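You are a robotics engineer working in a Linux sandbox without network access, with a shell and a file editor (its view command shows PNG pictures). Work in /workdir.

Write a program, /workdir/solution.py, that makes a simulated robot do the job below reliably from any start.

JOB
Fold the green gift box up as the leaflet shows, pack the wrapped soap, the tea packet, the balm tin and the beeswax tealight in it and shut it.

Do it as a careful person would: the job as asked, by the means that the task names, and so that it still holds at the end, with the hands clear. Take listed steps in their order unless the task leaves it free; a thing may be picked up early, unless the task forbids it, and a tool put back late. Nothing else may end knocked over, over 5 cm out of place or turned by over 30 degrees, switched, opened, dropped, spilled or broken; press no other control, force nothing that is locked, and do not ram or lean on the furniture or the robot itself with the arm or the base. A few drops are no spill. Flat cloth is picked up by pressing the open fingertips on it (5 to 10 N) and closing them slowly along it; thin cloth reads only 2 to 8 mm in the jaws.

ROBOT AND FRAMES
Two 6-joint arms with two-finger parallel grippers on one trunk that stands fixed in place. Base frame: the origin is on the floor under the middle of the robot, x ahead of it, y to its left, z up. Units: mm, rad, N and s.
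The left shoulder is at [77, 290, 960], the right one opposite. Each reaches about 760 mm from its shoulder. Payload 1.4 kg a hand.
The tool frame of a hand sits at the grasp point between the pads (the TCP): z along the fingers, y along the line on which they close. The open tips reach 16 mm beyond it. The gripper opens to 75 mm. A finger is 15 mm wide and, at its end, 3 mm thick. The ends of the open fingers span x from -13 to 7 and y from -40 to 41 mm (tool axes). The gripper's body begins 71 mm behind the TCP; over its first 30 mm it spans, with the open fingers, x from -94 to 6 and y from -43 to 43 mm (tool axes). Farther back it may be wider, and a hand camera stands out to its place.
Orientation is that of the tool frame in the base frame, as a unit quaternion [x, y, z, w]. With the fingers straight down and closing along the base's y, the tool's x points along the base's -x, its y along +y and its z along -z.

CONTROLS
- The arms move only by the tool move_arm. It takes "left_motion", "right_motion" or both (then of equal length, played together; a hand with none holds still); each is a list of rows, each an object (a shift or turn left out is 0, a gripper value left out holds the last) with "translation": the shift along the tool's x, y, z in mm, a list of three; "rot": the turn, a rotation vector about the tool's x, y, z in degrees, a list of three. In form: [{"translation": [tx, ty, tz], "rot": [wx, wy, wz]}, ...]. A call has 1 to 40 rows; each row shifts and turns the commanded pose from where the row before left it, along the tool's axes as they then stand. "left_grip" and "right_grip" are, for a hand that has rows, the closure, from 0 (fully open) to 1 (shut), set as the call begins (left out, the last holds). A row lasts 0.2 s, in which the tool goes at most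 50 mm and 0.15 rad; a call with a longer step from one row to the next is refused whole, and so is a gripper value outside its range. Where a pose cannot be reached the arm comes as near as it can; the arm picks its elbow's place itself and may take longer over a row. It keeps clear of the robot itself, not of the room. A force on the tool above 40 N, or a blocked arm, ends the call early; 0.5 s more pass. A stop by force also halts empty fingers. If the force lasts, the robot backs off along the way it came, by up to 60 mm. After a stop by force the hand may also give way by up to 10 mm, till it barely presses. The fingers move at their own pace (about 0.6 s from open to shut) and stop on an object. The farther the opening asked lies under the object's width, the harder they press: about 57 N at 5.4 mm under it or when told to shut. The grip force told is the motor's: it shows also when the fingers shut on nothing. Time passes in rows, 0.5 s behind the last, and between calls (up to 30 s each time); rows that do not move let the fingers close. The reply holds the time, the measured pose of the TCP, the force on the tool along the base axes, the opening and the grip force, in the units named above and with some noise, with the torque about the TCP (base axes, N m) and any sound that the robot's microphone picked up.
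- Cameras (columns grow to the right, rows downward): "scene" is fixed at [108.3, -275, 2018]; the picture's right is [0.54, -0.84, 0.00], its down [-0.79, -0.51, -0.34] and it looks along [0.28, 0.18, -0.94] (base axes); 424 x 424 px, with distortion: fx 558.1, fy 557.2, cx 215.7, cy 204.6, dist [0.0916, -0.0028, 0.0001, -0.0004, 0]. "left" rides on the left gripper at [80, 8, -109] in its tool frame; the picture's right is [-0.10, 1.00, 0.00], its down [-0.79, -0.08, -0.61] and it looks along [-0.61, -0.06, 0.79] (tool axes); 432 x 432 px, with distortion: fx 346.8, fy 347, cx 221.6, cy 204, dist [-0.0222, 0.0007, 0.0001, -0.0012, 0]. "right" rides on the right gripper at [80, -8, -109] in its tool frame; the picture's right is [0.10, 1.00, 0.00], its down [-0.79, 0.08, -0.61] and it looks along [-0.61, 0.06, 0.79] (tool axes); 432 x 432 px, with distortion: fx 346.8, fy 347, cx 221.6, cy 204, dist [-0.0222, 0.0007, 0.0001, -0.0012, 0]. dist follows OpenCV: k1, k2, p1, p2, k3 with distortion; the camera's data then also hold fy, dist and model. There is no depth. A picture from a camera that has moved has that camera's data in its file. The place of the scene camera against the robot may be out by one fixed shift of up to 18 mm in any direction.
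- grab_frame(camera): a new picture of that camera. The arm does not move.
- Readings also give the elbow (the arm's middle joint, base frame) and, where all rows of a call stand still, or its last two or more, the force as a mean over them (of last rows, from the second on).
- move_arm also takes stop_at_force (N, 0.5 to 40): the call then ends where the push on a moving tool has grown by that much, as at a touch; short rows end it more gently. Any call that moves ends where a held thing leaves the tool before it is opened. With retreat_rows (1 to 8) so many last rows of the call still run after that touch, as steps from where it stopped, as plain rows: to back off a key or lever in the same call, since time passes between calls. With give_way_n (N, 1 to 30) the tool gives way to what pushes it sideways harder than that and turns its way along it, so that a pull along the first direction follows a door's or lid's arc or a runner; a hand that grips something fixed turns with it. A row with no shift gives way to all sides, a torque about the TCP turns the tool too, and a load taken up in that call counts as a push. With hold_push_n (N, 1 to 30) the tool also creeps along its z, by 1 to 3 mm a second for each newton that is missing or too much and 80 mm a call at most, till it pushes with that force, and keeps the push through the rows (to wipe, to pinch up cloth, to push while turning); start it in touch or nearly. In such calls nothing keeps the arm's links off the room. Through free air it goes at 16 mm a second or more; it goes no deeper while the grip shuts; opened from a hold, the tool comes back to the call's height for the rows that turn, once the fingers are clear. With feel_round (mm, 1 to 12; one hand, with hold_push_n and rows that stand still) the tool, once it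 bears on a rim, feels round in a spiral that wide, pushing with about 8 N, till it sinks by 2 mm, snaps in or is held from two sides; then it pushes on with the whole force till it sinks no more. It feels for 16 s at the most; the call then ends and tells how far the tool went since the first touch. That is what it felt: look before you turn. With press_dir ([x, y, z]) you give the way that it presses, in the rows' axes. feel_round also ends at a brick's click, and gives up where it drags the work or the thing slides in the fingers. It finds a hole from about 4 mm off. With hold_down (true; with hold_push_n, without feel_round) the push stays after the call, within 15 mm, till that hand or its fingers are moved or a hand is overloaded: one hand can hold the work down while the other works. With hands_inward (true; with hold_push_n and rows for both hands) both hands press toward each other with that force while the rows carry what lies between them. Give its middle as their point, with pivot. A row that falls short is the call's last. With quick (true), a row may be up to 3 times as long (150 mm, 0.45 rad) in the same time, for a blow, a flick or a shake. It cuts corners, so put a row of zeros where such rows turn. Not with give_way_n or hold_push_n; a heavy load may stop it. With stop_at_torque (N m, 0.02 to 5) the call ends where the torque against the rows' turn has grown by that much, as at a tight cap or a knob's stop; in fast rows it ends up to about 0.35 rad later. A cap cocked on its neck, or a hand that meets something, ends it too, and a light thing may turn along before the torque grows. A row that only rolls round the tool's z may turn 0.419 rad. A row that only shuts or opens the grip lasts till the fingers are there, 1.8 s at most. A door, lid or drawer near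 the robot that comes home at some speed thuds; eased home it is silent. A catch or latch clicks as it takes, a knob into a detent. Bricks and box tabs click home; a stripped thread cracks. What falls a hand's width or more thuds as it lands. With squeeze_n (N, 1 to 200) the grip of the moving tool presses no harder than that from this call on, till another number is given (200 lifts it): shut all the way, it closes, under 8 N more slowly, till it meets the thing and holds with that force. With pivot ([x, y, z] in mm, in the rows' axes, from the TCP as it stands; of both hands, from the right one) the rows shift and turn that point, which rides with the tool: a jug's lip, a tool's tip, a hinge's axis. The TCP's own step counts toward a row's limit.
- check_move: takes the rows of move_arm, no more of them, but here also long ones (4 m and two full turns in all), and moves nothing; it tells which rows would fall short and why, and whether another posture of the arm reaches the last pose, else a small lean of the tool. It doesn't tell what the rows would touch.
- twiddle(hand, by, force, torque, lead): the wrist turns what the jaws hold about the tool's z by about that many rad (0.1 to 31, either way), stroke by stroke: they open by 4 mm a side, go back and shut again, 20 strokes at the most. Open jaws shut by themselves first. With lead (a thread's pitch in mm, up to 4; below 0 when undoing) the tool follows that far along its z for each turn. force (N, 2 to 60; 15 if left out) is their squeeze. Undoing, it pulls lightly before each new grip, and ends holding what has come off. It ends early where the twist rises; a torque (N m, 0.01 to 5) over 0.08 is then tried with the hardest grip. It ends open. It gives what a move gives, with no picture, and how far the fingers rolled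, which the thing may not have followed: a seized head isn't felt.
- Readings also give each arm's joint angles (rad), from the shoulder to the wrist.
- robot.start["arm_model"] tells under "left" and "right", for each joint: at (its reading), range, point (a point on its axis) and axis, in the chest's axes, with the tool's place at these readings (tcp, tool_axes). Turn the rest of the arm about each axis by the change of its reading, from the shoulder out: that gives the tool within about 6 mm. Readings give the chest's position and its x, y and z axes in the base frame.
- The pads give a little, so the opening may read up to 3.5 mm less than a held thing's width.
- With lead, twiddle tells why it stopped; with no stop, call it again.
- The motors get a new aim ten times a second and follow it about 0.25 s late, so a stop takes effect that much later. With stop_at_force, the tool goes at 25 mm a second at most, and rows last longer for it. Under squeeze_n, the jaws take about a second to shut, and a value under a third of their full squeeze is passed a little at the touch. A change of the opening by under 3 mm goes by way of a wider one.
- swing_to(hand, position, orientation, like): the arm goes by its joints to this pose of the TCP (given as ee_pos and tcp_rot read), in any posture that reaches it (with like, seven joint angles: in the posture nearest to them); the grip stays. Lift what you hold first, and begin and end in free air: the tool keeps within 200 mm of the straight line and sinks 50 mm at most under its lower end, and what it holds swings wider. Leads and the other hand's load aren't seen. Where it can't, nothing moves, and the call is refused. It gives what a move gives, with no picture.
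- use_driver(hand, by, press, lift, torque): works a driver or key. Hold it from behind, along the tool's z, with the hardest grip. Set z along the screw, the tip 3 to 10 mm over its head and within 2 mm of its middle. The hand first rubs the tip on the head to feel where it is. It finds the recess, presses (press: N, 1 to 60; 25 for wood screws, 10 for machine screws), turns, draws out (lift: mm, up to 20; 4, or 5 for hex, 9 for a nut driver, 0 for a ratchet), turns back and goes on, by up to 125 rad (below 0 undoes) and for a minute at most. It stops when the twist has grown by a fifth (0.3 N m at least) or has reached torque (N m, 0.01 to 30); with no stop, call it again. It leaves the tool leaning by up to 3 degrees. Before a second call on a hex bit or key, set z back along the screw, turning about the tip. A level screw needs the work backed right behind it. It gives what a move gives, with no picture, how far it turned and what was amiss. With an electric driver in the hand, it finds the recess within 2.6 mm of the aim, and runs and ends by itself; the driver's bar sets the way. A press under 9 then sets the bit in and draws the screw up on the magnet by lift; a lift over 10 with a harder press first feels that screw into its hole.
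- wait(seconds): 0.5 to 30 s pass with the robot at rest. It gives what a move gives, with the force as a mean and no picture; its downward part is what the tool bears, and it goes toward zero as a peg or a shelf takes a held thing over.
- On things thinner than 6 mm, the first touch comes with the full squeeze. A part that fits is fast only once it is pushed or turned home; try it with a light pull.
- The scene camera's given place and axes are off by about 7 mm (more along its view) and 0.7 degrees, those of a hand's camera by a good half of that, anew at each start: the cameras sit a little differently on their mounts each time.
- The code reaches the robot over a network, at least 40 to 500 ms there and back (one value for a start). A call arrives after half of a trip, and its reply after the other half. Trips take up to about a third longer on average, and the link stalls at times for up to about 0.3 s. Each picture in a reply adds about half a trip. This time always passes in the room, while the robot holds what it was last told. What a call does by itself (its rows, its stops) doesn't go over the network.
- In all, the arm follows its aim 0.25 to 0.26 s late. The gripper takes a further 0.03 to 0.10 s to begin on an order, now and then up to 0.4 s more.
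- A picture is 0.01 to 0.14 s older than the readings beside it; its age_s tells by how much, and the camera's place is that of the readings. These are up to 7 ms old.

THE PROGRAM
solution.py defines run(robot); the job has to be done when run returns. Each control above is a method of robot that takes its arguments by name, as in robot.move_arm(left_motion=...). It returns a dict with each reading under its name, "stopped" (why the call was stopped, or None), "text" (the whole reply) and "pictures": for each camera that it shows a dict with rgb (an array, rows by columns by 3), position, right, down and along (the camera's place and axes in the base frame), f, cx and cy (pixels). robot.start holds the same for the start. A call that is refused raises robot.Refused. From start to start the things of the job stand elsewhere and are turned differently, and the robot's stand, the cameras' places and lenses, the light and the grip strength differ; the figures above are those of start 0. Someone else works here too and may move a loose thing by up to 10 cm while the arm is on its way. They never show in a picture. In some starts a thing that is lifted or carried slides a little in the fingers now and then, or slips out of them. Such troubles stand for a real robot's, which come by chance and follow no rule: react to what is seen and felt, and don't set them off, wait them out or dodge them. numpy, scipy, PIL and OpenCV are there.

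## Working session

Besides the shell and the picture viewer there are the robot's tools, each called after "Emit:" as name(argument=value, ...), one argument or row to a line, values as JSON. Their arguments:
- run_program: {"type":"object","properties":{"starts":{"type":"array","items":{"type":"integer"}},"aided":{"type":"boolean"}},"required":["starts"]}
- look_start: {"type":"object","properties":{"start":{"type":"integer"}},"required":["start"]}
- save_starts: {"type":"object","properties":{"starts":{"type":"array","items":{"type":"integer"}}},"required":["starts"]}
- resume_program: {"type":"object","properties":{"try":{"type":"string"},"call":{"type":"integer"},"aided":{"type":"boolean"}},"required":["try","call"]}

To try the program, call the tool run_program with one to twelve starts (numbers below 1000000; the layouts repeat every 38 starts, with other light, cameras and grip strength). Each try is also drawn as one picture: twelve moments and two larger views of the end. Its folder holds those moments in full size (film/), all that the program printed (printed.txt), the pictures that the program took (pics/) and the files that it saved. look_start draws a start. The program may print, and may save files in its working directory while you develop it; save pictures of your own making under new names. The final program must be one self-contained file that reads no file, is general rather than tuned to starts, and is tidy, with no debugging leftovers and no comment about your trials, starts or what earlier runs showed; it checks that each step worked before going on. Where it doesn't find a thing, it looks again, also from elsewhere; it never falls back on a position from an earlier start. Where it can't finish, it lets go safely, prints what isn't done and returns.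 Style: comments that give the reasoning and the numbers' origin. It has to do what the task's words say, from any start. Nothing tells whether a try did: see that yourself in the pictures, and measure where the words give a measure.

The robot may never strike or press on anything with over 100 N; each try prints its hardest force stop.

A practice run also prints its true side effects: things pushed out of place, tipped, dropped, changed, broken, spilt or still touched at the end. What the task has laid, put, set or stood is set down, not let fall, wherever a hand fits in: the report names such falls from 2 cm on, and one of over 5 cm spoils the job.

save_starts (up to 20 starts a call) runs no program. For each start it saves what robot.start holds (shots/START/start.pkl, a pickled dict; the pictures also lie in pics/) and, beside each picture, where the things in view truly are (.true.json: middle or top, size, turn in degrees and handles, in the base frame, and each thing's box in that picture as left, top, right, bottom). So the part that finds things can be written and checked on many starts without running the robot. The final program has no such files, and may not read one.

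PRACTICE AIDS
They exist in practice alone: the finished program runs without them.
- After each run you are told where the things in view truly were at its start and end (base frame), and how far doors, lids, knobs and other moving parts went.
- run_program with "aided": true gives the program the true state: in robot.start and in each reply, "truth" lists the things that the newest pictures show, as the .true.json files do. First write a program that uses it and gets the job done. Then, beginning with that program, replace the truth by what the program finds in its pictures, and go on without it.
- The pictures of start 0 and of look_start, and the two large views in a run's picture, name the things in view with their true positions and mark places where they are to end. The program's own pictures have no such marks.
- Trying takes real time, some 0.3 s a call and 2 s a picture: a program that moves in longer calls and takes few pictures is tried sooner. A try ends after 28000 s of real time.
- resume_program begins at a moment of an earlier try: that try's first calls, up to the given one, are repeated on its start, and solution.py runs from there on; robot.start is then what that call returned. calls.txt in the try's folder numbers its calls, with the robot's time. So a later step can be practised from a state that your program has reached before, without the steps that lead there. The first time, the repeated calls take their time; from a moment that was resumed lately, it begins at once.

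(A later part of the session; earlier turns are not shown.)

```bash
cd /workdir; cat src/c_box.py src/d_see.py
```

```text
# ---------------------------------------------------------------- the box

CARD = 3.0  # thickness of the board


def mirrored(outline):
    return [(-x, y) for x, y in outline[::-1]]


def both_halves(half):
    return half + mirrored(half)


# The flat blank, measured in calibrated pictures: x across, y from the middle
# of the base toward the lid. Each panel has its parent, a point of its crease,
# the way out from that crease, and its outline.
PANELS = {
    'base': (None, None, None, both_halves([(86.4, -69), (86.4, 69)])),
    'front': ('base', (0, -69), (0, -1), both_halves([(88.4, -119), (88.4, -69)])),
    'top': ('front', (0, -119), (0, -1), both_halves([(84.4, -124.8), (84.4, -119)])),
    'inner': ('top', (0, -124.8), (0, -1), both_halves([(81.4, -173.3), (84.4, -124.8)])),
    'back': ('base', (0, 69), (0, 1), both_halves([(87.2, 69), (87.2, 118)])),
    'lid': ('back', (0, 118), (0, 1), both_halves([(83.5, 118), (83.5, 246)])),
    'flap': ('lid', (0, 246), (0, 1), both_halves([(78.3, 246), (66.3, 287.6)])),
}
HALF_PANELS = {
    'side': ('base', (86.4, 0), (1, 0), [(86.4, -66.3), (136.3, -66.3), (136.3, 66.3), (86.4, 66.3)]),
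    'front ear': ('side', (86.4, -66.3), (0, -1),
                  [(90.8, -126.3), (124.6, -126.3), (134.4, -106), (134.4, -66.3), (90.8, -66.3)]),
    'back ear': ('side', (86.4, 66.3), (0, 1),
                 [(90.6, 66.3), (134.5, 66.3), (134.5, 101.8), (124.6, 122), (90.6, 122)]),
    'wing': ('lid', (82, 195), (1, 0),
             [(82, 123.9), (92, 126.6), (102, 133.7), (110, 144), (118, 157.3), (124, 169.8), (124, 223.8), (82, 240.7)]),
    'tab': ('inner', (48, -173.3), (0, -1), [(32, -176), (64, -176), (65.5, -173.3), (30.5, -173.3)]),
}
for _name, (_parent, _point, _out, _outline) in HALF_PANELS.items():
    for _mark, _sign in (('+', 1), ('-', -1)):
        PANELS[_name + _mark] = (_parent + _mark * (_parent in HALF_PANELS), (_point[0] * _sign, _point[1]),
                                 (_out[0] * _sign, _out[1]), _outline if _sign > 0 else mirrored(_outline))
NAMES = list(PANELS)
CREASES = [name for name in NAMES[1:] if not name.startswith('tab')]
SLOT = (29.5, 66.5, -65, -60.4)  # |x| and y of the two slots in the base


def family(name):
    """A panel and all that hang on it."""
    return [name] + [kin for child in NAMES if PANELS[child][0] == name for kin in family(child)]


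class Plate:
    """A panel as a convex solid, with points along its rim and over its face."""

    def __init__(self, outline):
        corners = np.c_[outline, np.zeros(len(outline))]
        sides = np.roll(corners, -1, 0) - corners
        outward = unit(np.cross(sides, EZ))
        self.corners = corners
        self.normals = np.vstack([EZ, -EZ, outward])
        self.offsets = np.r_[CARD, 0, (outward * corners).sum(1)]
        counts = (np.linalg.norm(sides, axis=1) // 5).astype(int)
        self.rim = np.vstack([c + s * (np.arange(n)[:, None] + 0.5) / max(n, 1) for c, s, n in zip(corners, sides, counts)])
        self.rim_way = np.repeat(unit(sides), counts, 0)
        low, high = corners.min(0), corners.max(0)
        grid = np.array(list(product(np.arange(low[0], high[0], 16), np.arange(low[1], high[1], 16), [0])))
        grid = grid[(grid @ outward.T < self.offsets[2:] - 4).all(1)]
        self.cloud = np.vstack([corners, self.rim[::2], grid]) + EZ * CARD / 2

    def hit(self, origin, rays):
        """Where rays (in the blank's frame) first meet the plate, and whether on a face."""
        speed = self.normals @ rays.T
        with np.errstate(divide='ignore', invalid='ignore'):
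            depth = (self.offsets - self.normals @ origin)[:, None].astype(np.float32) / speed
        entries = np.where(speed < 0, depth, 0)
        enter, leave = entries.max(0), np.where(speed > 0, depth, np.inf).min(0)
        return np.where((enter < leave) & (enter > 0), enter, np.inf), entries[:2].max(0) >= enter


PLATES = {name: Plate(panel[3]) for name, panel in PANELS.items()}


class Box:
    """Place and heading of the base on the table, and each crease's angle from flat."""

    def __init__(self, place, yaw, angles=None):
        self.p, self.yaw, self.axes = np.array([place[0], place[1], TABLE]), yaw, spin(yaw)
        self.angles = {**dict.fromkeys(NAMES, 0.0), **(angles or {})}
        self.frames = {'base': (self.axes, self.p)}

    def bent(self, angles):
        return Box(self.p, self.yaw, {**self.angles, **angles})

    def at(self, *local):
        return self.p + self.axes @ local

    def local(self, points):
        return (points - self.p) @ self.axes

    def frame(self, name):
        """Axes and origin that take the flat blank's coordinates to the room, for one panel."""
        if name not in self.frames:
            parent, point, out, _ = PANELS[name]
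            axes, origin = self.frame(parent)
            point = np.array([*point, CARD / 2])
            fold = turn(cross([*out, 0], EZ) * self.angles[name] * DEG)
            self.frames[name] = axes @ fold, origin + axes @ (point - fold @ point)
        return self.frames[name]

    def on(self, name, points):
        axes, origin = self.frame(name)
        return np.asarray(points, float) @ axes.T + origin

    def crease(self, name):
        """A point of the crease, the way out from it with the panel unfolded, and the axis of the fold."""
        parent, point, out, _ = PANELS[name]
        axes = self.frame(parent)[0]
        return self.on(parent, [*point, CARD / 2]), axes @ [*out, 0], axes @ cross([*out, 0], EZ)

    def cloud(self, without=()):
        return np.vstack([self.on(name, PLATES[name].cloud) for name in NAMES if name not in without])

    def cast(self, origin, rays, names=NAMES):
        """For each ray: depth of the nearest panel, its index (-1 for none), and whether it shows green."""
        depth = np.full(len(rays), np.inf)
        index, green = np.full(len(rays), -1), np.zeros(len(rays), bool)
        for name in names:
            axes, shift = self.frame(name)
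            start, ways = (origin - shift) @ axes, rays @ axes
            near, face = PLATES[name].hit(start, ways)
            first = np.nonzero(near < depth)[0]
            depth[first], index[first], green[first] = near[first], NAMES.index(name), face[first]
            if name == 'base':
                x, y, _ = (start + ways[first] * near[first, None]).T
                green[first] &= ~((np.abs(x) > SLOT[0]) & (np.abs(x) < SLOT[1]) & (y > SLOT[2]) & (y < SLOT[3]))
        return depth, index, green

    def rims(self):
        """Points on the rims of both faces of all panels, the rims' directions, and the panels' indices."""
        parts = [(self.on(name, plate.rim + EZ * z), plate.rim_way @ self.frame(name)[0].T, [k] * len(plate.rim))
                 for k, (name, plate) in enumerate(PLATES.items()) for z in (0, CARD)]
        return [np.concatenate(part) for part in zip(*parts)]

# ---------------------------------------------------------------- seeing the box

def camera_pose(picture):
    axes = np.column_stack([picture['right'], picture['down'], picture['along']])
    return np.array(picture['position'], float), Rotation.from_matrix(axes).as_matrix()


def sample(image, pixels, border=cv2.BORDER_REPLICATE):
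    return cv2.remap(image, pixels.astype(np.float32), None, cv2.INTER_LINEAR, borderMode=border)


def twist(point, axis):
    """A turn about an axis through a point, as the speed of the origin and the spin."""
    return np.r_[cross(point, axis), axis]


def slides_and_turns(point, axes):
    return [np.r_[axis, ZERO] for axis in axes.T] + [twist(point, axis) for axis in axes.T]


class Camera:
    """A hand camera: its lens, and its seat on the hand."""

    def __init__(self, arm, picture):
        self.arm = arm
        self.focus = np.array([picture['f'], picture.get('fy', picture['f'])])
        self.centre = np.array([picture['cx'], picture['cy']])
        self.size = np.array(picture['rgb'].shape[1::-1])
        position, axes = camera_pose(picture)
        self.given = arm.read_axes.T @ (position - arm.read_p), arm.read_axes.T @ axes

    def seat(self, slack=0):
        """The camera's true place and axes in the tool frame."""
        errors = self.arm.errors[12:] + slack
        return self.given[0] + errors[:3], turn(errors[3:]) @ self.given[1]

    def pixels(self, local):
        return local[..., :2] / np.maximum(local[..., 2:], 1) * self.focus + self.centre

    def within(self, pixels):
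        return ((pixels > 2) & (pixels < self.size - 3)).all(-1)

    def hand_mask(self, opening):
        """Pixels that the camera's own hand may cover."""
        place, axes = self.seat()
        mask = np.zeros(self.size[::-1], np.uint8)
        solids = [list(product((-80, 8), (-55, 55), (-58, -75)))]
        # A finger's corners as x, thickness and z; it is straight on the camera's side.
        for k, part in product((1, -1), ([(6, 3, 16), (-4, 3, 16), (6, 7, -14), (-30, 7, -14)],
                                         [(6, 7, -14), (-30, 7, -14), (8, 26, -60), (-70, 26, -60)])):
            solids.append([(x, k * (opening / 2 + y), z) for x, thick, z in part for y in (0, thick)])
        for solid in solids:
            cv2.fillConvexPoly(mask, cv2.convexHull(self.pixels((solid - place) @ axes).astype(np.int32)), 1)
        rim = 13 if self.arm.errors.any() else 41  # wide until the camera's seat is known
        return cv2.dilate(mask, cv2.getStructuringElement(cv2.MORPH_ELLIPSE, (rim, rim)))


class View:
    """A picture, freed of distortion, with the arm's state when it was taken."""

    def __init__(self, camera, picture, in_the_way):
        self.camera, self.arm, self.in_the_way = camera, camera.arm, in_the_way
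        self.opening, self.play = self.arm.opening, self.arm.lean_on_play()
        lens = np.vstack([np.c_[np.diag(camera.focus), camera.centre], EZ])
        rgb = cv2.undistort(np.ascontiguousarray(picture['rgb']), lens, np.array(picture.get('dist', [0.0] * 5)))
        self.rgb = rgb.astype(np.float32)
        position, axes = camera_pose(picture)
        tool = axes @ camera.given[1].T
        self.q = inverse(self.arm.hand, position - tool @ camera.given[0], tool)[0]
        self.slack = np.zeros(6)  # what the calibration leaves unexplained in this one picture
        # Green over red is about +0.3 on the card, 0 on the robot and -0.2 on wood, in sun or shade.
        red, green = self.rgb[..., 0], self.rgb[..., 1]
        self.excess = green - red
        self.greenness = cv2.GaussianBlur(self.excess / (green + red + 20), (0, 0), 0.6)
        self.place()
        self.mask()

    def place(self):
        """Set the camera's pose from the calibration as it now stands."""
        self.tool_p, self.tool, self.joints, self.joint_axes = self.arm.true(self.q, self.play)
        place, axes = self.camera.seat(self.slack)
        self.p, self.axes = self.tool_p + self.tool @ place, self.tool @ axes

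    def mask(self, gifts=()):
        """Mark what the robot hides, and where it or a gift may stand in front of the card."""
        self.hidden = self.camera.hand_mask(self.opening)
        for ball in self.in_the_way:
            depth = (ball[:3] - self.p) @ self.axes[:, 2]
            if depth > ball[3] + 20:
                size = (ball[3] * 1.3 + 12) * self.camera.focus[0] / depth
                cv2.circle(self.hidden, self.project(ball[:3]).astype(int).tolist(), int(size), 1, -1)
        covered = self.hidden.copy()
        for gift in gifts:
            corners = gift.corners(5)
            if ((corners - self.p) @ self.axes[:, 2]).min() > 20:
                cv2.fillConvexPoly(covered, cv2.convexHull(self.project(corners).astype(np.int32)), 1)
        self.covered = covered.astype(np.float32)
        self.unknown = self.covered * (self.greenness < 0.14)

    def project(self, points):
        return self.camera.pixels((points - self.p) @ self.axes)

    def rays(self, pixels):
        flat = (pixels - self.camera.centre) / self.camera.focus
        return np.concatenate([flat, np.ones_like(flat[..., :1])], -1) @ self.axes.T

    def feet(self, points, height=0.0):
        """Where the lines of sight through points meet a level plane."""
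        rays = points - self.p
        return self.p + rays * (TABLE + height - self.p[2]) / np.minimum(rays[..., 2:], -1e-3)

    def shows(self, pixels):
        return (sample(self.hidden, pixels) == 0) & self.camera.within(pixels)

    def gains(self, points, normals):
        """How far points move along directions in the picture (px) with a twist."""
        local = (points - self.p) @ self.axes
        gain = normals * self.camera.focus / local[:, 2:]
        gain = np.c_[gain, -(gain * local[:, :2]).sum(1) / local[:, 2]] @ self.axes.T
        return np.c_[gain, np.cross(points, gain)]

    def seen(self, pixels):
        """+1 where the picture is green, -1 where it is not, 0 where it cannot tell."""
        vote = np.clip((self.greenness - 0.12) / 0.08, -1, 1) * (1 - self.unknown)
        return sample(vote, pixels, cv2.BORDER_CONSTANT)

    def error_twists(self):
        """How the camera moves with each of the arm's 18 errors."""
        return np.array([twist(p, a) for p, a in zip(self.joints, self.joint_axes)]
                        + slides_and_turns(self.joints[0], np.eye(3)) + slides_and_turns(self.p, self.tool))

    def edges(self, box, reach):
        """Look for the box's green edges within reach (px) of where the model has them.

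        Gives, for each edge point that should show: its panel, how far off it
        was found (nan if not at all), and the change of that with a twist.
        """
        points, ways, panel = box.rims()
        pixels = self.project(points)
        keep = self.camera.within(pixels) & ((points - self.p) @ self.axes[:, 2] > 60)
        points, ways, panel, pixels = points[keep], ways[keep], panel[keep], pixels[keep]
        normal = unit((self.project(points + ways) - pixels)[:, ::-1] * [1, -1] + 1e-9)
        # An edge shows where the model is green on one side only, by this panel's doing.
        sides = np.vstack([pixels + 0.3 * normal, pixels - 0.3 * normal])
        _, index, green = (a.reshape(2, -1) for a in box.cast(self.p, self.rays(sides)))
        keep = (green[0] != green[1]) & (index == panel).any(0)
        normal = np.where(green[0, :, None], -normal, normal)
        points, panel, pixels, normal = points[keep], panel[keep], pixels[keep], normal[keep]
        if not len(points):
            return panel, np.zeros(0), np.zeros((0, 6))
        steps = np.arange(-reach - 1.5, reach + 1.6, 0.5)
        line = pixels[:, None] + normal[:, None] * steps[:, None]
        greenness, excess = sample(self.greenness, line), sample(self.excess, line)
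        clear = (sample(self.unknown, line) < 0.1) & self.camera.within(line)
        steps = steps[3:-3]
        fall = (greenness[:, :-6] - greenness[:, 6:]) * (greenness[:, :-6] > 0.1) * (greenness[:, 6:] < 0.13)
        fall *= clear[:, :-6] & clear[:, 6:]
        best = (fall * np.exp(-0.5 * (steps / reach) ** 2)).argmax(1)
        found = fall[np.arange(len(best)), best] > 0.1
        # The ratio's edge leans toward the darker side; the plain difference's does not.
        slope = (excess[:, 2:-4] - excess[:, 4:-2]) * (np.abs(steps - steps[best, None]) < 2.1)
        slope = np.maximum(slope - 0.5 * slope.max(1, keepdims=True), 0) + 1e-9
        miss = np.where(found, (slope * steps).sum(1) / slope.sum(1), np.nan)
        keep = found | clear[:, len(steps) // 2 + 6]
        return panel[keep], miss[keep], self.gains(points, normal)[keep]


def fingertips(views):
    """Where the open fingertips are in the pictures of one camera, as pairs of tool point and pixel.

    In the mean of pictures from several sides only the hand stays sharp and dark.
    """
    view, cell, found = views[0], 0.25, []
    mean = np.mean([other.rgb[..., 1] for other in views], 0)
    for k in (1, -1):
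        z, y = np.mgrid[0:28:cell, 28:52:cell]
        plane = np.stack([np.full(z.shape, 5.8), k * y, z], -1)  # the fingers' straight side
        patch = sample(mean, view.project(view.tool_p + plane @ view.tool.T))
        finger, ground = np.percentile(patch[:24], 15), np.median(patch[-24:])
        labels = ndimage.label(patch < 0.4 * finger + 0.6 * ground)[0]
        dark = labels == np.bincount(labels[0], minlength=2)[1:].argmax() + 1
        end = np.nonzero(dark.any(1))[0].max(initial=0)
        if ground > finger + 30 and 30 < end < 100:
            # 3 mm from its end, a finger's outside is 41 mm from the middle.
            outer = np.nonzero(dark[end - 12])[0].max()
            pixel = view.project(view.tool_p + view.tool @ plane[end, outer])
            found.append((view, np.array([5.8, k * 41, 16]), pixel))
    return found



# Spread of an arm's errors from start to start (see Arm.errors), and of one picture's slack.
ERROR_SPREAD = np.array([0.01, 0.015, 0.015, 0.06, 0.04, 0.06, 12, 12, 8] + [0.015] * 3 + [4] * 3 + [0.007] * 3)
SLACK_SPREAD = np.array([0.3] * 3 + [0.0012] * 3)
CARRIES = np.array([[name in family(crease) for crease in CREASES] for name in NAMES])


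def box_state(box):
    return np.r_[box.p[:2], box.yaw, [box.angles[name] for name in CREASES]]


def box_from(state):
    return Box(state[:2], state[2], dict(zip(CREASES, state[3:])))


def fit_boxes(groups, reaches, calibrate=False, tips=()):
    """Fit boxes to the edges in their views, by reweighted least squares.

    Each group is a box, the spread of its state (as in box_state), and the views
    that show it. With calibrate, the arms' errors are fitted along. Gives each
    box with the spread left and the share of its edges that lie where they should.
    """
    arms = {view.arm.hand: view.arm for _, _, views in groups for view in views}
    size = len(CREASES) + 3
    first = np.concatenate([box_state(box) for box, _, _ in groups] + [np.zeros(18)] * 2)
    spread = np.concatenate([spread for _, spread, _ in groups] + [ERROR_SPREAD] * 2)
    state = first.copy()
    columns = {hand: size * len(groups) + 18 * k + np.arange(18) for k, hand in enumerate(HANDS)}
    if calibrate:
        for hand, arm in arms.items():
            state[columns[hand]] = arm.errors
    for reach in reaches:
        normal, pull = np.diag(spread ** -2.0), (first - state) / spread ** 2
        slacks, shares = [], []
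        for g, (_, _, views) in enumerate(groups):
            own = size * g + np.arange(size)
            box = box_from(state[own])
            twists = np.array([np.r_[EX, ZERO], np.r_[EY, ZERO], twist(box.p, EZ * DEG)]
                              + [twist(point, axis * DEG) for point, _, axis in map(box.crease, CREASES)])
            misses = []
            for view in views:
                view.place()
                panel, miss, gain = view.edges(box, reach)
                misses.append(miss)
                found = np.isfinite(miss)
                panel, miss, gain = panel[found], miss[found], gain[found]
                by_error = -gain @ view.error_twists().T
                slopes = np.c_[gain @ twists.T * np.c_[np.ones((len(miss), 3)), CARRIES[panel]], by_error * calibrate]
                # Neighbouring points share their errors, so each counts as a quarter.
                scale = max(0.7, reach / 4)
                weight = (1 / (1 + (miss / scale) ** 2) / scale ** 2 / 4)[:, None]
                # The picture's slack is solved for and taken out of the joint problem.
                by_slack = by_error[:, 12:]
                loose = np.linalg.inv(by_slack.T @ (by_slack * weight) + np.diag(SLACK_SPREAD ** -2.0))
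                coupling = slopes.T @ (by_slack * weight)
                slack_pull = (by_slack * weight).T @ miss - view.slack / SLACK_SPREAD ** 2
                used = np.r_[own, columns[view.arm.hand]]
                normal[np.ix_(used, used)] += slopes.T @ (slopes * weight) - coupling @ loose @ coupling.T
                pull[used] += (slopes * weight).T @ miss - coupling @ loose @ slack_pull
                slacks.append((view, used, loose, coupling, slack_pull))
            misses = np.concatenate(misses)
            shares.append((np.abs(misses) < 1.5).sum() / (len(misses) + 10))
        for view, point, pixel in tips:
            point = view.tool_p + view.tool @ point
            slopes = -view.gains(np.array([point, point]), np.eye(2)) @ view.error_twists()[12:].T
            used = columns[view.arm.hand][12:]
            normal[np.ix_(used, used)] += slopes.T @ slopes  # found to about a pixel
            pull[used] += slopes.T @ (pixel - view.project(point))
        covariance = np.linalg.inv(normal)
        step = covariance @ pull
        state += step
        if calibrate:
            for hand, arm in arms.items():
                arm.errors = state[columns[hand]]
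        for view, used, loose, coupling, slack_pull in slacks:
            view.slack = view.slack + loose @ (slack_pull - coupling.T @ step[used])
            view.place()
    left = np.sqrt(np.diag(covariance))
    fit_boxes.left = left  #DBG
    return [(box_from(state[size * g:size * (g + 1)]), left[size * g:size * (g + 1)], share)
            for g, share in enumerate(shares)]


def table_grid(low, high, cell, height=0.0):
    x, y = np.meshgrid(np.arange(low[0], high[0], cell), np.arange(low[1], high[1], cell), indexing='ij')
    return np.stack([x, y, np.full(x.shape, TABLE + height)], -1)


def paint(image, cells, value):
    """Fill the hull of points that are given as row and column."""
    hull = cv2.convexHull(np.round(np.clip(cells[:, 1::-1], -2000, 2000) * 16).astype(np.int32))
    cv2.fillConvexPoly(image, hull, value, shift=4)


def search_box(views, box, radius, yaws, play):
    """The place within radius of the box, and the heading among yaws, that covers the green best.

    Pictures and the box's shadow from each camera are laid on the table and slid
    over each other. Each picture may be out by play (mm).
    """
    cell, half = 5.0, 330.0
    grid = table_grid(box.p - radius - half, box.p + radius + half + 1, cell, CARD)
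    pictures = [view.seen(view.project(grid)) for view in views]
    spread = np.ones((2 * int(play / cell) + 1,) * 2, np.uint8)
    best = (-np.inf, box)
    for yaw in yaws:
        turned, total = Box(box.p, yaw, box.angles), 0
        for view, picture in zip(views, pictures):
            shadow = np.zeros((int(2 * half / cell) + 1,) * 2, np.float32)
            for name, plate in PLATES.items():
                paint(shadow, (view.feet(turned.on(name, plate.corners + EZ * CARD), CARD) - box.p + half) / cell, 1)
            score = cv2.matchTemplate(picture, shadow, cv2.TM_CCORR)
            total = total + cv2.dilate(score, spread) + 0.2 * score
        at = np.unravel_index(total.argmax(), total.shape)
        if total[at] > best[0]:
            best = total[at], Box(box.p[:2] - radius + np.array(at) * cell, yaw, box.angles)
    return best[1], best[0] * cell ** 2
```

```bash
cd /workdir; cat src/e_room.py; cat /tmp/lib.py /tmp/c1.py /tmp/c8.py
```

```text
# ---------------------------------------------------------------- the gifts and the table

PURPLE, PALE, YELLOW = range(3)
# Half length, half width, radius of the corners, height, and the colour that marks it.
GIFT_SHAPES = {
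    'soap': (30, 20, 2, 18, PURPLE),
    'tea packet': (30, 22, 1, 18, PALE),
    'balm tin': (25, 25, 25, 18, PALE),
    'tealight': (19.5, 19.5, 19.5, 16, YELLOW),
}
TIN_LABEL = 21.3  # radius of the orange label inside the tin's bare rim


class Gift:
    """A gift where it lies: the middle of its underside, and the heading of its length."""

    def __init__(self, name, p, yaw=0.0):
        self.name, self.p, self.yaw, self.axes = name, np.array(p, float), yaw, spin(yaw)
        length, width, self.corner, self.height, self.colour = GIFT_SHAPES[name]
        self.half, self.round = np.array([length, width]), self.corner == length

    def corners(self, grown=0.0):
        """Points around the underside, then around the top."""
        angles = np.arange(7.5, 360, 15)
        ways = np.c_[cos(angles), sin(angles)]
        outline = np.c_[np.sign(ways) * (self.half - self.corner) + ways * (self.corner + grown), 0 * angles]
        return self.p + np.vstack([outline, outline + EZ * self.height]) @ self.axes.T

    def side_distance(self, points):
        beyond = np.abs((points - self.p) @ self.axes[:, :2]) - self.half + self.corner
        return np.linalg.norm(np.maximum(beyond, 0), axis=-1) - self.corner

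    def distance(self, points):
        side, above = self.side_distance(points), points[..., 2] - self.p[2] - self.height
        return np.where(above > 0, np.hypot(np.maximum(side, 0), above), side)


def colour_shares(view):
    """Brightness, and the shares of red, green and blue in it."""
    rgb = cv2.GaussianBlur(view.rgb, (0, 0), 0.7)
    total = rgb.sum(-1)
    return total, *np.moveaxis(rgb, -1, 0) / (total + 10)


def ramp(value, none, full):
    return np.clip((value - none) / (full - none), 0, 1).astype(np.float32)


def gift_colours(view):
    """How purple, pale and yellow each pixel is.

    Blue's share is 0.2 on wood and 0.3 on white; the yellow measure is 0.12 on
    wood and 0.24 on wax. Glare shifts both, hence the wide ramps.
    """
    total, red, green, blue = colour_shares(view)
    lit = ramp(total, 130, 220) * ramp(view.greenness, 0.12, 0.05)
    purple = ramp(green, 0.315, 0.295) * ramp(blue, 0.28, 0.33) * ramp(total, 80, 140)
    yellow = ramp(green - blue - 0.6 * (red - green), 0.05, 0.24)
    return np.dstack([purple, ramp(blue, 0.21, 0.3) * lit * (1 - purple), yellow * lit])


def gift_pattern(gift, cell, level, view=None):
    """Weights by colour that give 1 on a perfect match: its colour within its outline, none just outside."""
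    half = int(50 / cell)

    def area(grown, part=slice(None)):
        points = view.feet(gift.corners(grown)[part], level) if view else gift.corners(grown)
        fine = np.zeros((4 * (2 * half + 1),) * 2, np.float32)
        paint(fine, ((points - gift.p) / cell + half) * 4 + 1.5, 1)
        return cv2.resize(fine, None, fx=0.25, fy=0.25, interpolation=cv2.INTER_AREA)

    def even(weights):
        return weights / weights.sum()

    body, top = area(0), slice(24, None)
    around = even(area(5) - body)
    pattern = np.zeros(body.shape + (3,), np.float32)
    if gift.name == 'balm tin':
        label = area(TIN_LABEL - gift.corner, top)
        pattern[..., YELLOW] = 0.6 * (even(label) - even(body - label))
        pattern[..., PALE] = 0.6 * (even(body - label) - around / 2 - even(label) / 2)
    else:
        # Print covers the middle, and it is the rim that tells the place.
        pattern[..., gift.colour] = even(body - 0.6 * area(-7, top)) - around
    if gift.name == 'tealight':
        # The tin's label is nearly as yellow, but has a pale rim.
        pattern[..., PALE] = 0.7 * (even(area(12) - area(8)) - even(area(6) - area(2)))
    return pattern


def match_gift(gift, views, low, high, cell, yaws):
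    """Places over an area, the gift's best match at each, and the heading among yaws that gives it.

    On coarse cells the views are merged; on fine ones each has its own outline, sides and all.
    """
    fine, half = cell < 2, int(50 / cell)
    level = gift.p[2] - TABLE + gift.height * (1 if fine else 0.6)
    grid = table_grid(low - half * cell, high + (half + 0.5) * cell, cell, level)
    places = grid[half:-half, half:-half] - EZ * (level + TABLE - gift.p[2])
    layers = []
    for view, colours in views:
        pixels = view.project(grid)
        shown = view.shows(pixels).astype(np.float32)
        if shown[half:-half, half:-half].any():
            layers.append((view, shown, sample(colours, pixels) * shown[..., None]))
    if layers and not fine:
        count = sum(shown for _, shown, _ in layers)
        layers = [(None, np.minimum(count, 1), sum(layer[2] for layer in layers) / np.maximum(count, 1)[..., None])]
    scores = []
    for yaw in yaws:
        total = weight = np.zeros(places.shape[:2])
        for view, shown, colours in layers:
            pattern = gift_pattern(Gift(gift.name, gift.p, yaw), cell, level, view)
            extent = np.abs(pattern).sum(-1)
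            share = ramp(cv2.matchTemplate(shown, extent / extent.sum(), cv2.TM_CCORR), 0.6, 1)
            total, weight = total + share * cv2.matchTemplate(colours, pattern, cv2.TM_CCORR), weight + share
        scores.append(total / (weight + 0.15))
    return places.reshape(-1, 3), np.max(scores, 0).ravel(), np.array(yaws)[np.argmax(scores, 0).ravel()]


def weakest_side(gift, views):
    """Contrast across the poorest quarter of a gift's outline. A corner of some larger thing has none there."""
    inset, colour = (TIN_LABEL - gift.corner, YELLOW) if gift.name == 'balm tin' else (0, gift.colour)
    total, count = np.zeros(48), np.zeros(48)
    for view, colours in views:
        outline = gift.corners(inset)[24 * bool(inset):]
        hull = cv2.convexHull(view.feet(outline, gift.p[2] - TABLE)[:, :2].astype(np.float32))[:, 0] - gift.p[:2]
        middle = (hull.min(0) + hull.max(0)) / 2
        ways = np.c_[cos(np.arange(48) * 7.5), sin(np.arange(48) * 7.5)]
        normals = (np.roll(hull, -1, 0) - hull) @ [[0, -1], [1, 0]]
        radii = 1 / (ways @ normals.T / (((hull - middle) * normals).sum(1) + 1e-9)).max(1)
        pixels = view.project(gift.p + np.stack([np.c_[middle + ways * (radii[:, None] + d), 0 * radii] for d in (-2.5, 2.5)]))
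        shown = view.shows(pixels).all(0)
        inner, outer = sample(colours, pixels)[..., colour]
        total, count = total + shown * (inner - outer), count + shown
    total, count = (ndimage.uniform_filter1d(a, 12, mode='wrap') for a in (total, count))
    return (total / (count + 0.1)).min()


def find_gift(name, views, low, high, others=(), floor=0.0):
    """Search an area for a gift that lies at the height floor; None if it does not show."""
    views = [(view, gift_colours(view)) for view in views]
    gift = Gift(name, [0, 0, TABLE + floor])
    steps = np.arange(1) if gift.round else np.arange(-3, 4)
    places, scores, yaws = match_gift(gift, views, np.array(low[:2], float), np.array(high[:2], float), 3.0,
                                      [0] if gift.round else range(0, 180, 15))
    for other in others:
        scores *= (other.name == name) | (other.side_distance(places) > 5)
    best = 0.4, None
    find_gift.score = []  #DBG
    for _ in range(3):
        k = scores.argmax()
        if scores[k] < 0.12 or best[0] > 1.0:
            break
        gift = Gift(name, places[k], yaws[k])
        scores *= np.linalg.norm(places - gift.p, axis=1) > 30
        for reach, cell, step in ((9, 1.5, 5), (3, 1.0, 1.5)):
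            near, match, turned = match_gift(gift, views, gift.p[:2] - reach, gift.p[:2] + reach, cell, gift.yaw + step * steps)
            gift = Gift(name, near[match.argmax()], turned[match.argmax()])
        side = weakest_side(gift, views)
        find_gift.score.append((round(match.max(), 2), round(side, 2)))  #DBG
        if side > 0.08 and match.max() + side > best[0]:
            best = match.max() + side, gift
    return best[1]


class Room:
    """The table's edges, and the height of whatever else stands on it."""

    CELL = 10.0
    LOW, HIGH = np.array([100.0, -700.0, TABLE]), np.array([1000.0, 800.0])
    EASEL, EASEL_SLOPE = 280.0, 2.2  # the leaflet's stand: its height, and its rise per mm behind its foot

    def __init__(self):
        self.near = self.right = None
        self.grid = table_grid(self.LOW, self.HIGH, self.CELL)
        # Until they are seen, reckon with low things near by and the easel's height farther off.
        self.set_heights(np.where(self.grid[..., 0] > 490, self.EASEL, 90))

    def set_heights(self, heights):
        self.heights = heights
        free = np.arange(0, 420, self.CELL) >= heights[..., None]
        self.field = (ndimage.distance_transform_edt(free) - 0.5) * self.CELL

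    def distance(self, points):
        cells = np.moveaxis((points - self.LOW) / self.CELL, -1, 0)
        return ndimage.map_coordinates(self.field, cells, order=1, mode='nearest')

    def inside(self, points):
        """How far points lie within the table's near edge and right end."""
        return np.minimum(points[..., 0] - self.near, points[..., 1] - self.right)

    def find_edges(self, views):
        """The top is more yellow than the floor; its edges run along the base's axes."""
        cell, low = 4.0, np.array([100.0, -700.0])
        grid = table_grid(low, (750, 300), cell)
        steps = [[], []]
        for view in views:
            pixels = view.project(grid)
            red, green, blue = np.moveaxis(sample(view.rgb, pixels), -1, 0)
            yellow = np.where(view.shows(pixels) & (sample(view.greenness, pixels) < 0.05), green - blue, np.nan)
            for axis in (0, 1):
                steps[axis].append(np.clip(np.roll(yellow, -2, axis) - np.roll(yellow, 2, axis), -20, 20))
        edges = []
        for axis in (0, 1):
            step = np.array(steps[axis])
            rise = np.nansum(step, (0, 2 - axis)) / (np.isfinite(step).sum((0, 2 - axis)) + 150)
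            rise = ndimage.uniform_filter1d(rise, 4)[:100]
            edges.append(low[axis] + (rise.argmax() - 0.5) * cell)
            self.rise = getattr(self, 'rise', []) + [rise]  #DBG
        self.near, self.right = edges

    def carve(self, views, gifts):
        """Find what stands on the table: the space through which no picture sees wood, the card or a gift."""
        on_table = self.inside(self.grid) > 10
        bare = []
        for view in views:
            view.mask(gifts)
            total, _, green, blue = colour_shares(view)
            pixels = view.project(self.grid)
            wood = view.shows(pixels) & on_table & (np.abs(sample(blue, pixels) - 0.2) < 0.06)
            usual = [np.median(sample(image, pixels)[wood]) if wood.sum() > 20 else 1.0 for image in (total, blue)]
            is_wood = (total > 0.35 * usual[0]) & (np.abs(blue - usual[1]) < 0.05) & (green < 0.39)
            bare.append(cv2.blur((is_wood | (view.covered > 0)).astype(np.float32), (5, 5)))

        def solid(height, explained):
            """Cells at this height that some picture shows, and cells that one shows to be empty."""
            seen = empty = False
            for view, image in zip(views, bare):
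                points = self.grid + EZ * height
                pixels, feet = view.project(points), view.feet(points)
                cells = np.moveaxis((feet - self.LOW)[..., :2] / self.CELL, -1, 0)
                shown = view.shows(pixels) & (self.inside(feet) > 10)
                clear = (sample(image, pixels) > 0.8) | self.card_at(feet)
                seen = seen | shown & ~ndimage.map_coordinates(explained, cells, order=0, mode='nearest')
                empty = empty | shown & clear
            return seen, empty

        return solid

import os;os.environ['OMP_NUM_THREADS']='1'
import sys,glob,json,pickle,time
from PIL import Image
for f in sorted(glob.glob('/workdir/src/[a-y]_*.py')): exec(compile(open(f).read(),f,'exec'))
np.set_printoptions(precision=2,suppress=True,linewidth=200)
def grid(ims,cols,out='/tmp/m.png'):
    h=max(i.shape[0] for i in ims);w=max(i.shape[1] for i in ims)
    W=np.zeros((h*((len(ims)+cols-1)//cols),w*cols,3),np.uint8)
    for k,i in enumerate(ims): W[(k//cols)*h:(k//cols)*h+i.shape[0],(k%cols)*w:(k%cols)*w+i.shape[1]]=i
    Image.fromarray(W).save(out)
def oldviews(run,start=None):
    L=pickle.load(open(f'/workdir/runs/{run}/log.pkl','rb'))
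    st=dict(L[0]['r'],pictures=L[0]['pics']) if start is None else pickle.load(open(f'/workdir/shots/{start}/start.pkl','rb'))
    A={h:Arm(h,st) for h in HANDS};V=[];C={h:Camera(A[h],st['pictures'][h]) for h in HANDS}
    for l in L[1:]:
        if 'left_ee_pos' in l['r']:
            for h in HANDS: A[h].read(l['r']);A[h].command=l['qc'][h]
        h=l['tag'][5:]
        if h in HANDS: v=View(C[h],l['pics'][h],A[OTHER[h]].balls_now());v.n=l['n'];v.truth={t['name']:t for t in l['r'].get('truth',[])};V.append(v)
    return A,V
def overlay(v,box,k=1):
    im=v.rgb.copy();im[v.unknown>0]=im[v.unknown>0]*.6+[0,0,90];im=cv2.resize(im.astype(np.uint8),None,fx=k,fy=k,interpolation=cv2.INTER_CUBIC)
    for n,p in PLATES.items():
        P=box.on(n,p.corners+EZ*CARD)
        if ((P-v.p)@v.axes[:,2]).min()>20: cv2.polylines(im,[(((v.project(P)+.5)*k-.5)*8).astype(np.int32)],True,(255,0,255),1,cv2.LINE_AA,3)
    return im[::-1,::-1]
exec(open('/tmp/lib.py').read())
S=np.r_[30,30,5,[1.]*14];OUT={};TP=[]
for st in map(int,sys.argv[1:]):
    A,V=oldviews(f'054_start{st}');T={k:t for v in V for k,t in v.truth.items()};b=T['green gift box']
    t=time.time();B,sc=search_box(V[:6],Box([450,-150],0),350,range(0,360,10),30);t1=time.time()
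    print(st,'true',b['centre'][:2],b['yaw'],'coarse',B.p[:2],B.yaw,int(sc),'%.1fs'%(t1-t))
    (B,left,share),=fit_boxes([(B,S,V)],(40,40,30,30,20,15,10,6,4,3,3),True)
    for v in V: v.mask()
    tips=[t for h in HANDS for t in fingertips([v for v in V if v.arm.hand==h][3:])]
    def onplane(v,px):
        r=v.rays(px)@v.tool;o=(v.p-v.tool_p)@v.tool;return (o+r*(5.8-o[0])/r[0])[1:]
    TP+=[onplane(v,px) for v,p,px in tips];print('   tips',*TP[-len(tips):])
    (B,left,share),=fit_boxes([(B,S,V)],(4,3,3),True,tips)
    print('   fit',B.p[:2],round(B.yaw,1),'share %.2f'%share,'%.1fs'%(time.time()-t1),box_state(B)[3:].round(1))
    for h in HANDS: print('   ',h,A[h].errors[:6]/DEG,A[h].errors[6:9],A[h].errors[9:12]/DEG,A[h].errors[12:15],A[h].errors[15:]/DEG)
    print('    slack',np.std([v.slack for v in V],0)/SLACK_SPREAD);OUT[st]=(A,V,B,T)
print('sd',fit_boxes.left[-18:]/np.array([DEG]*6+[1]*3+[DEG]*3+[1]*3+[DEG]*3))
pickle.dump(OUT,open('/tmp/c1.pkl','wb'))
grid([overlay(v,B) for v in V[3:15]],4)

print(np.abs(TP).mean(0),np.abs(TP).std(0))exec(open('/tmp/lib.py').read().replace('XX',''))
exec(open('src/e_room.py').read().replace('best[0] > 1.0','0'))
OUT=pickle.load(open('/tmp/c1.pkl','rb'));TN={'soap':'wrapped soap','tealight':'beeswax tealight'}
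for st,(A,V,B,T) in OUT.items():
    R=Room();R.find_edges(V);t=time.time();b=T['green gift box'];out=[];F=[]
    for name in GIFT_SHAPES:
        tt=T[TN.get(name,name)];c=B.p+spin(B.yaw-b['yaw'])@(np.array(tt['centre'])-b['centre'])
        g=find_gift(name,V,(R.near,R.right),(760,560),F);F+=[g]*bool(g)
        out.append('%s %s %s %s'%(name[:4],' '.join('%.2f/%.2f'%x for x in find_gift.score).replace('0.','.'),g and (g.p-c)[:2].round(),'' if not g or g.round else round(wrap(g.yaw-tt['yaw']-B.yaw+b['yaw'],180))))
    print(st,'%.1fs'%(time.time()-t),' | '.join(out))
    OUT[st]=(A,V,B,T,F,R)
pickle.dump(OUT,open('/tmp/c8.pkl','wb'))
```

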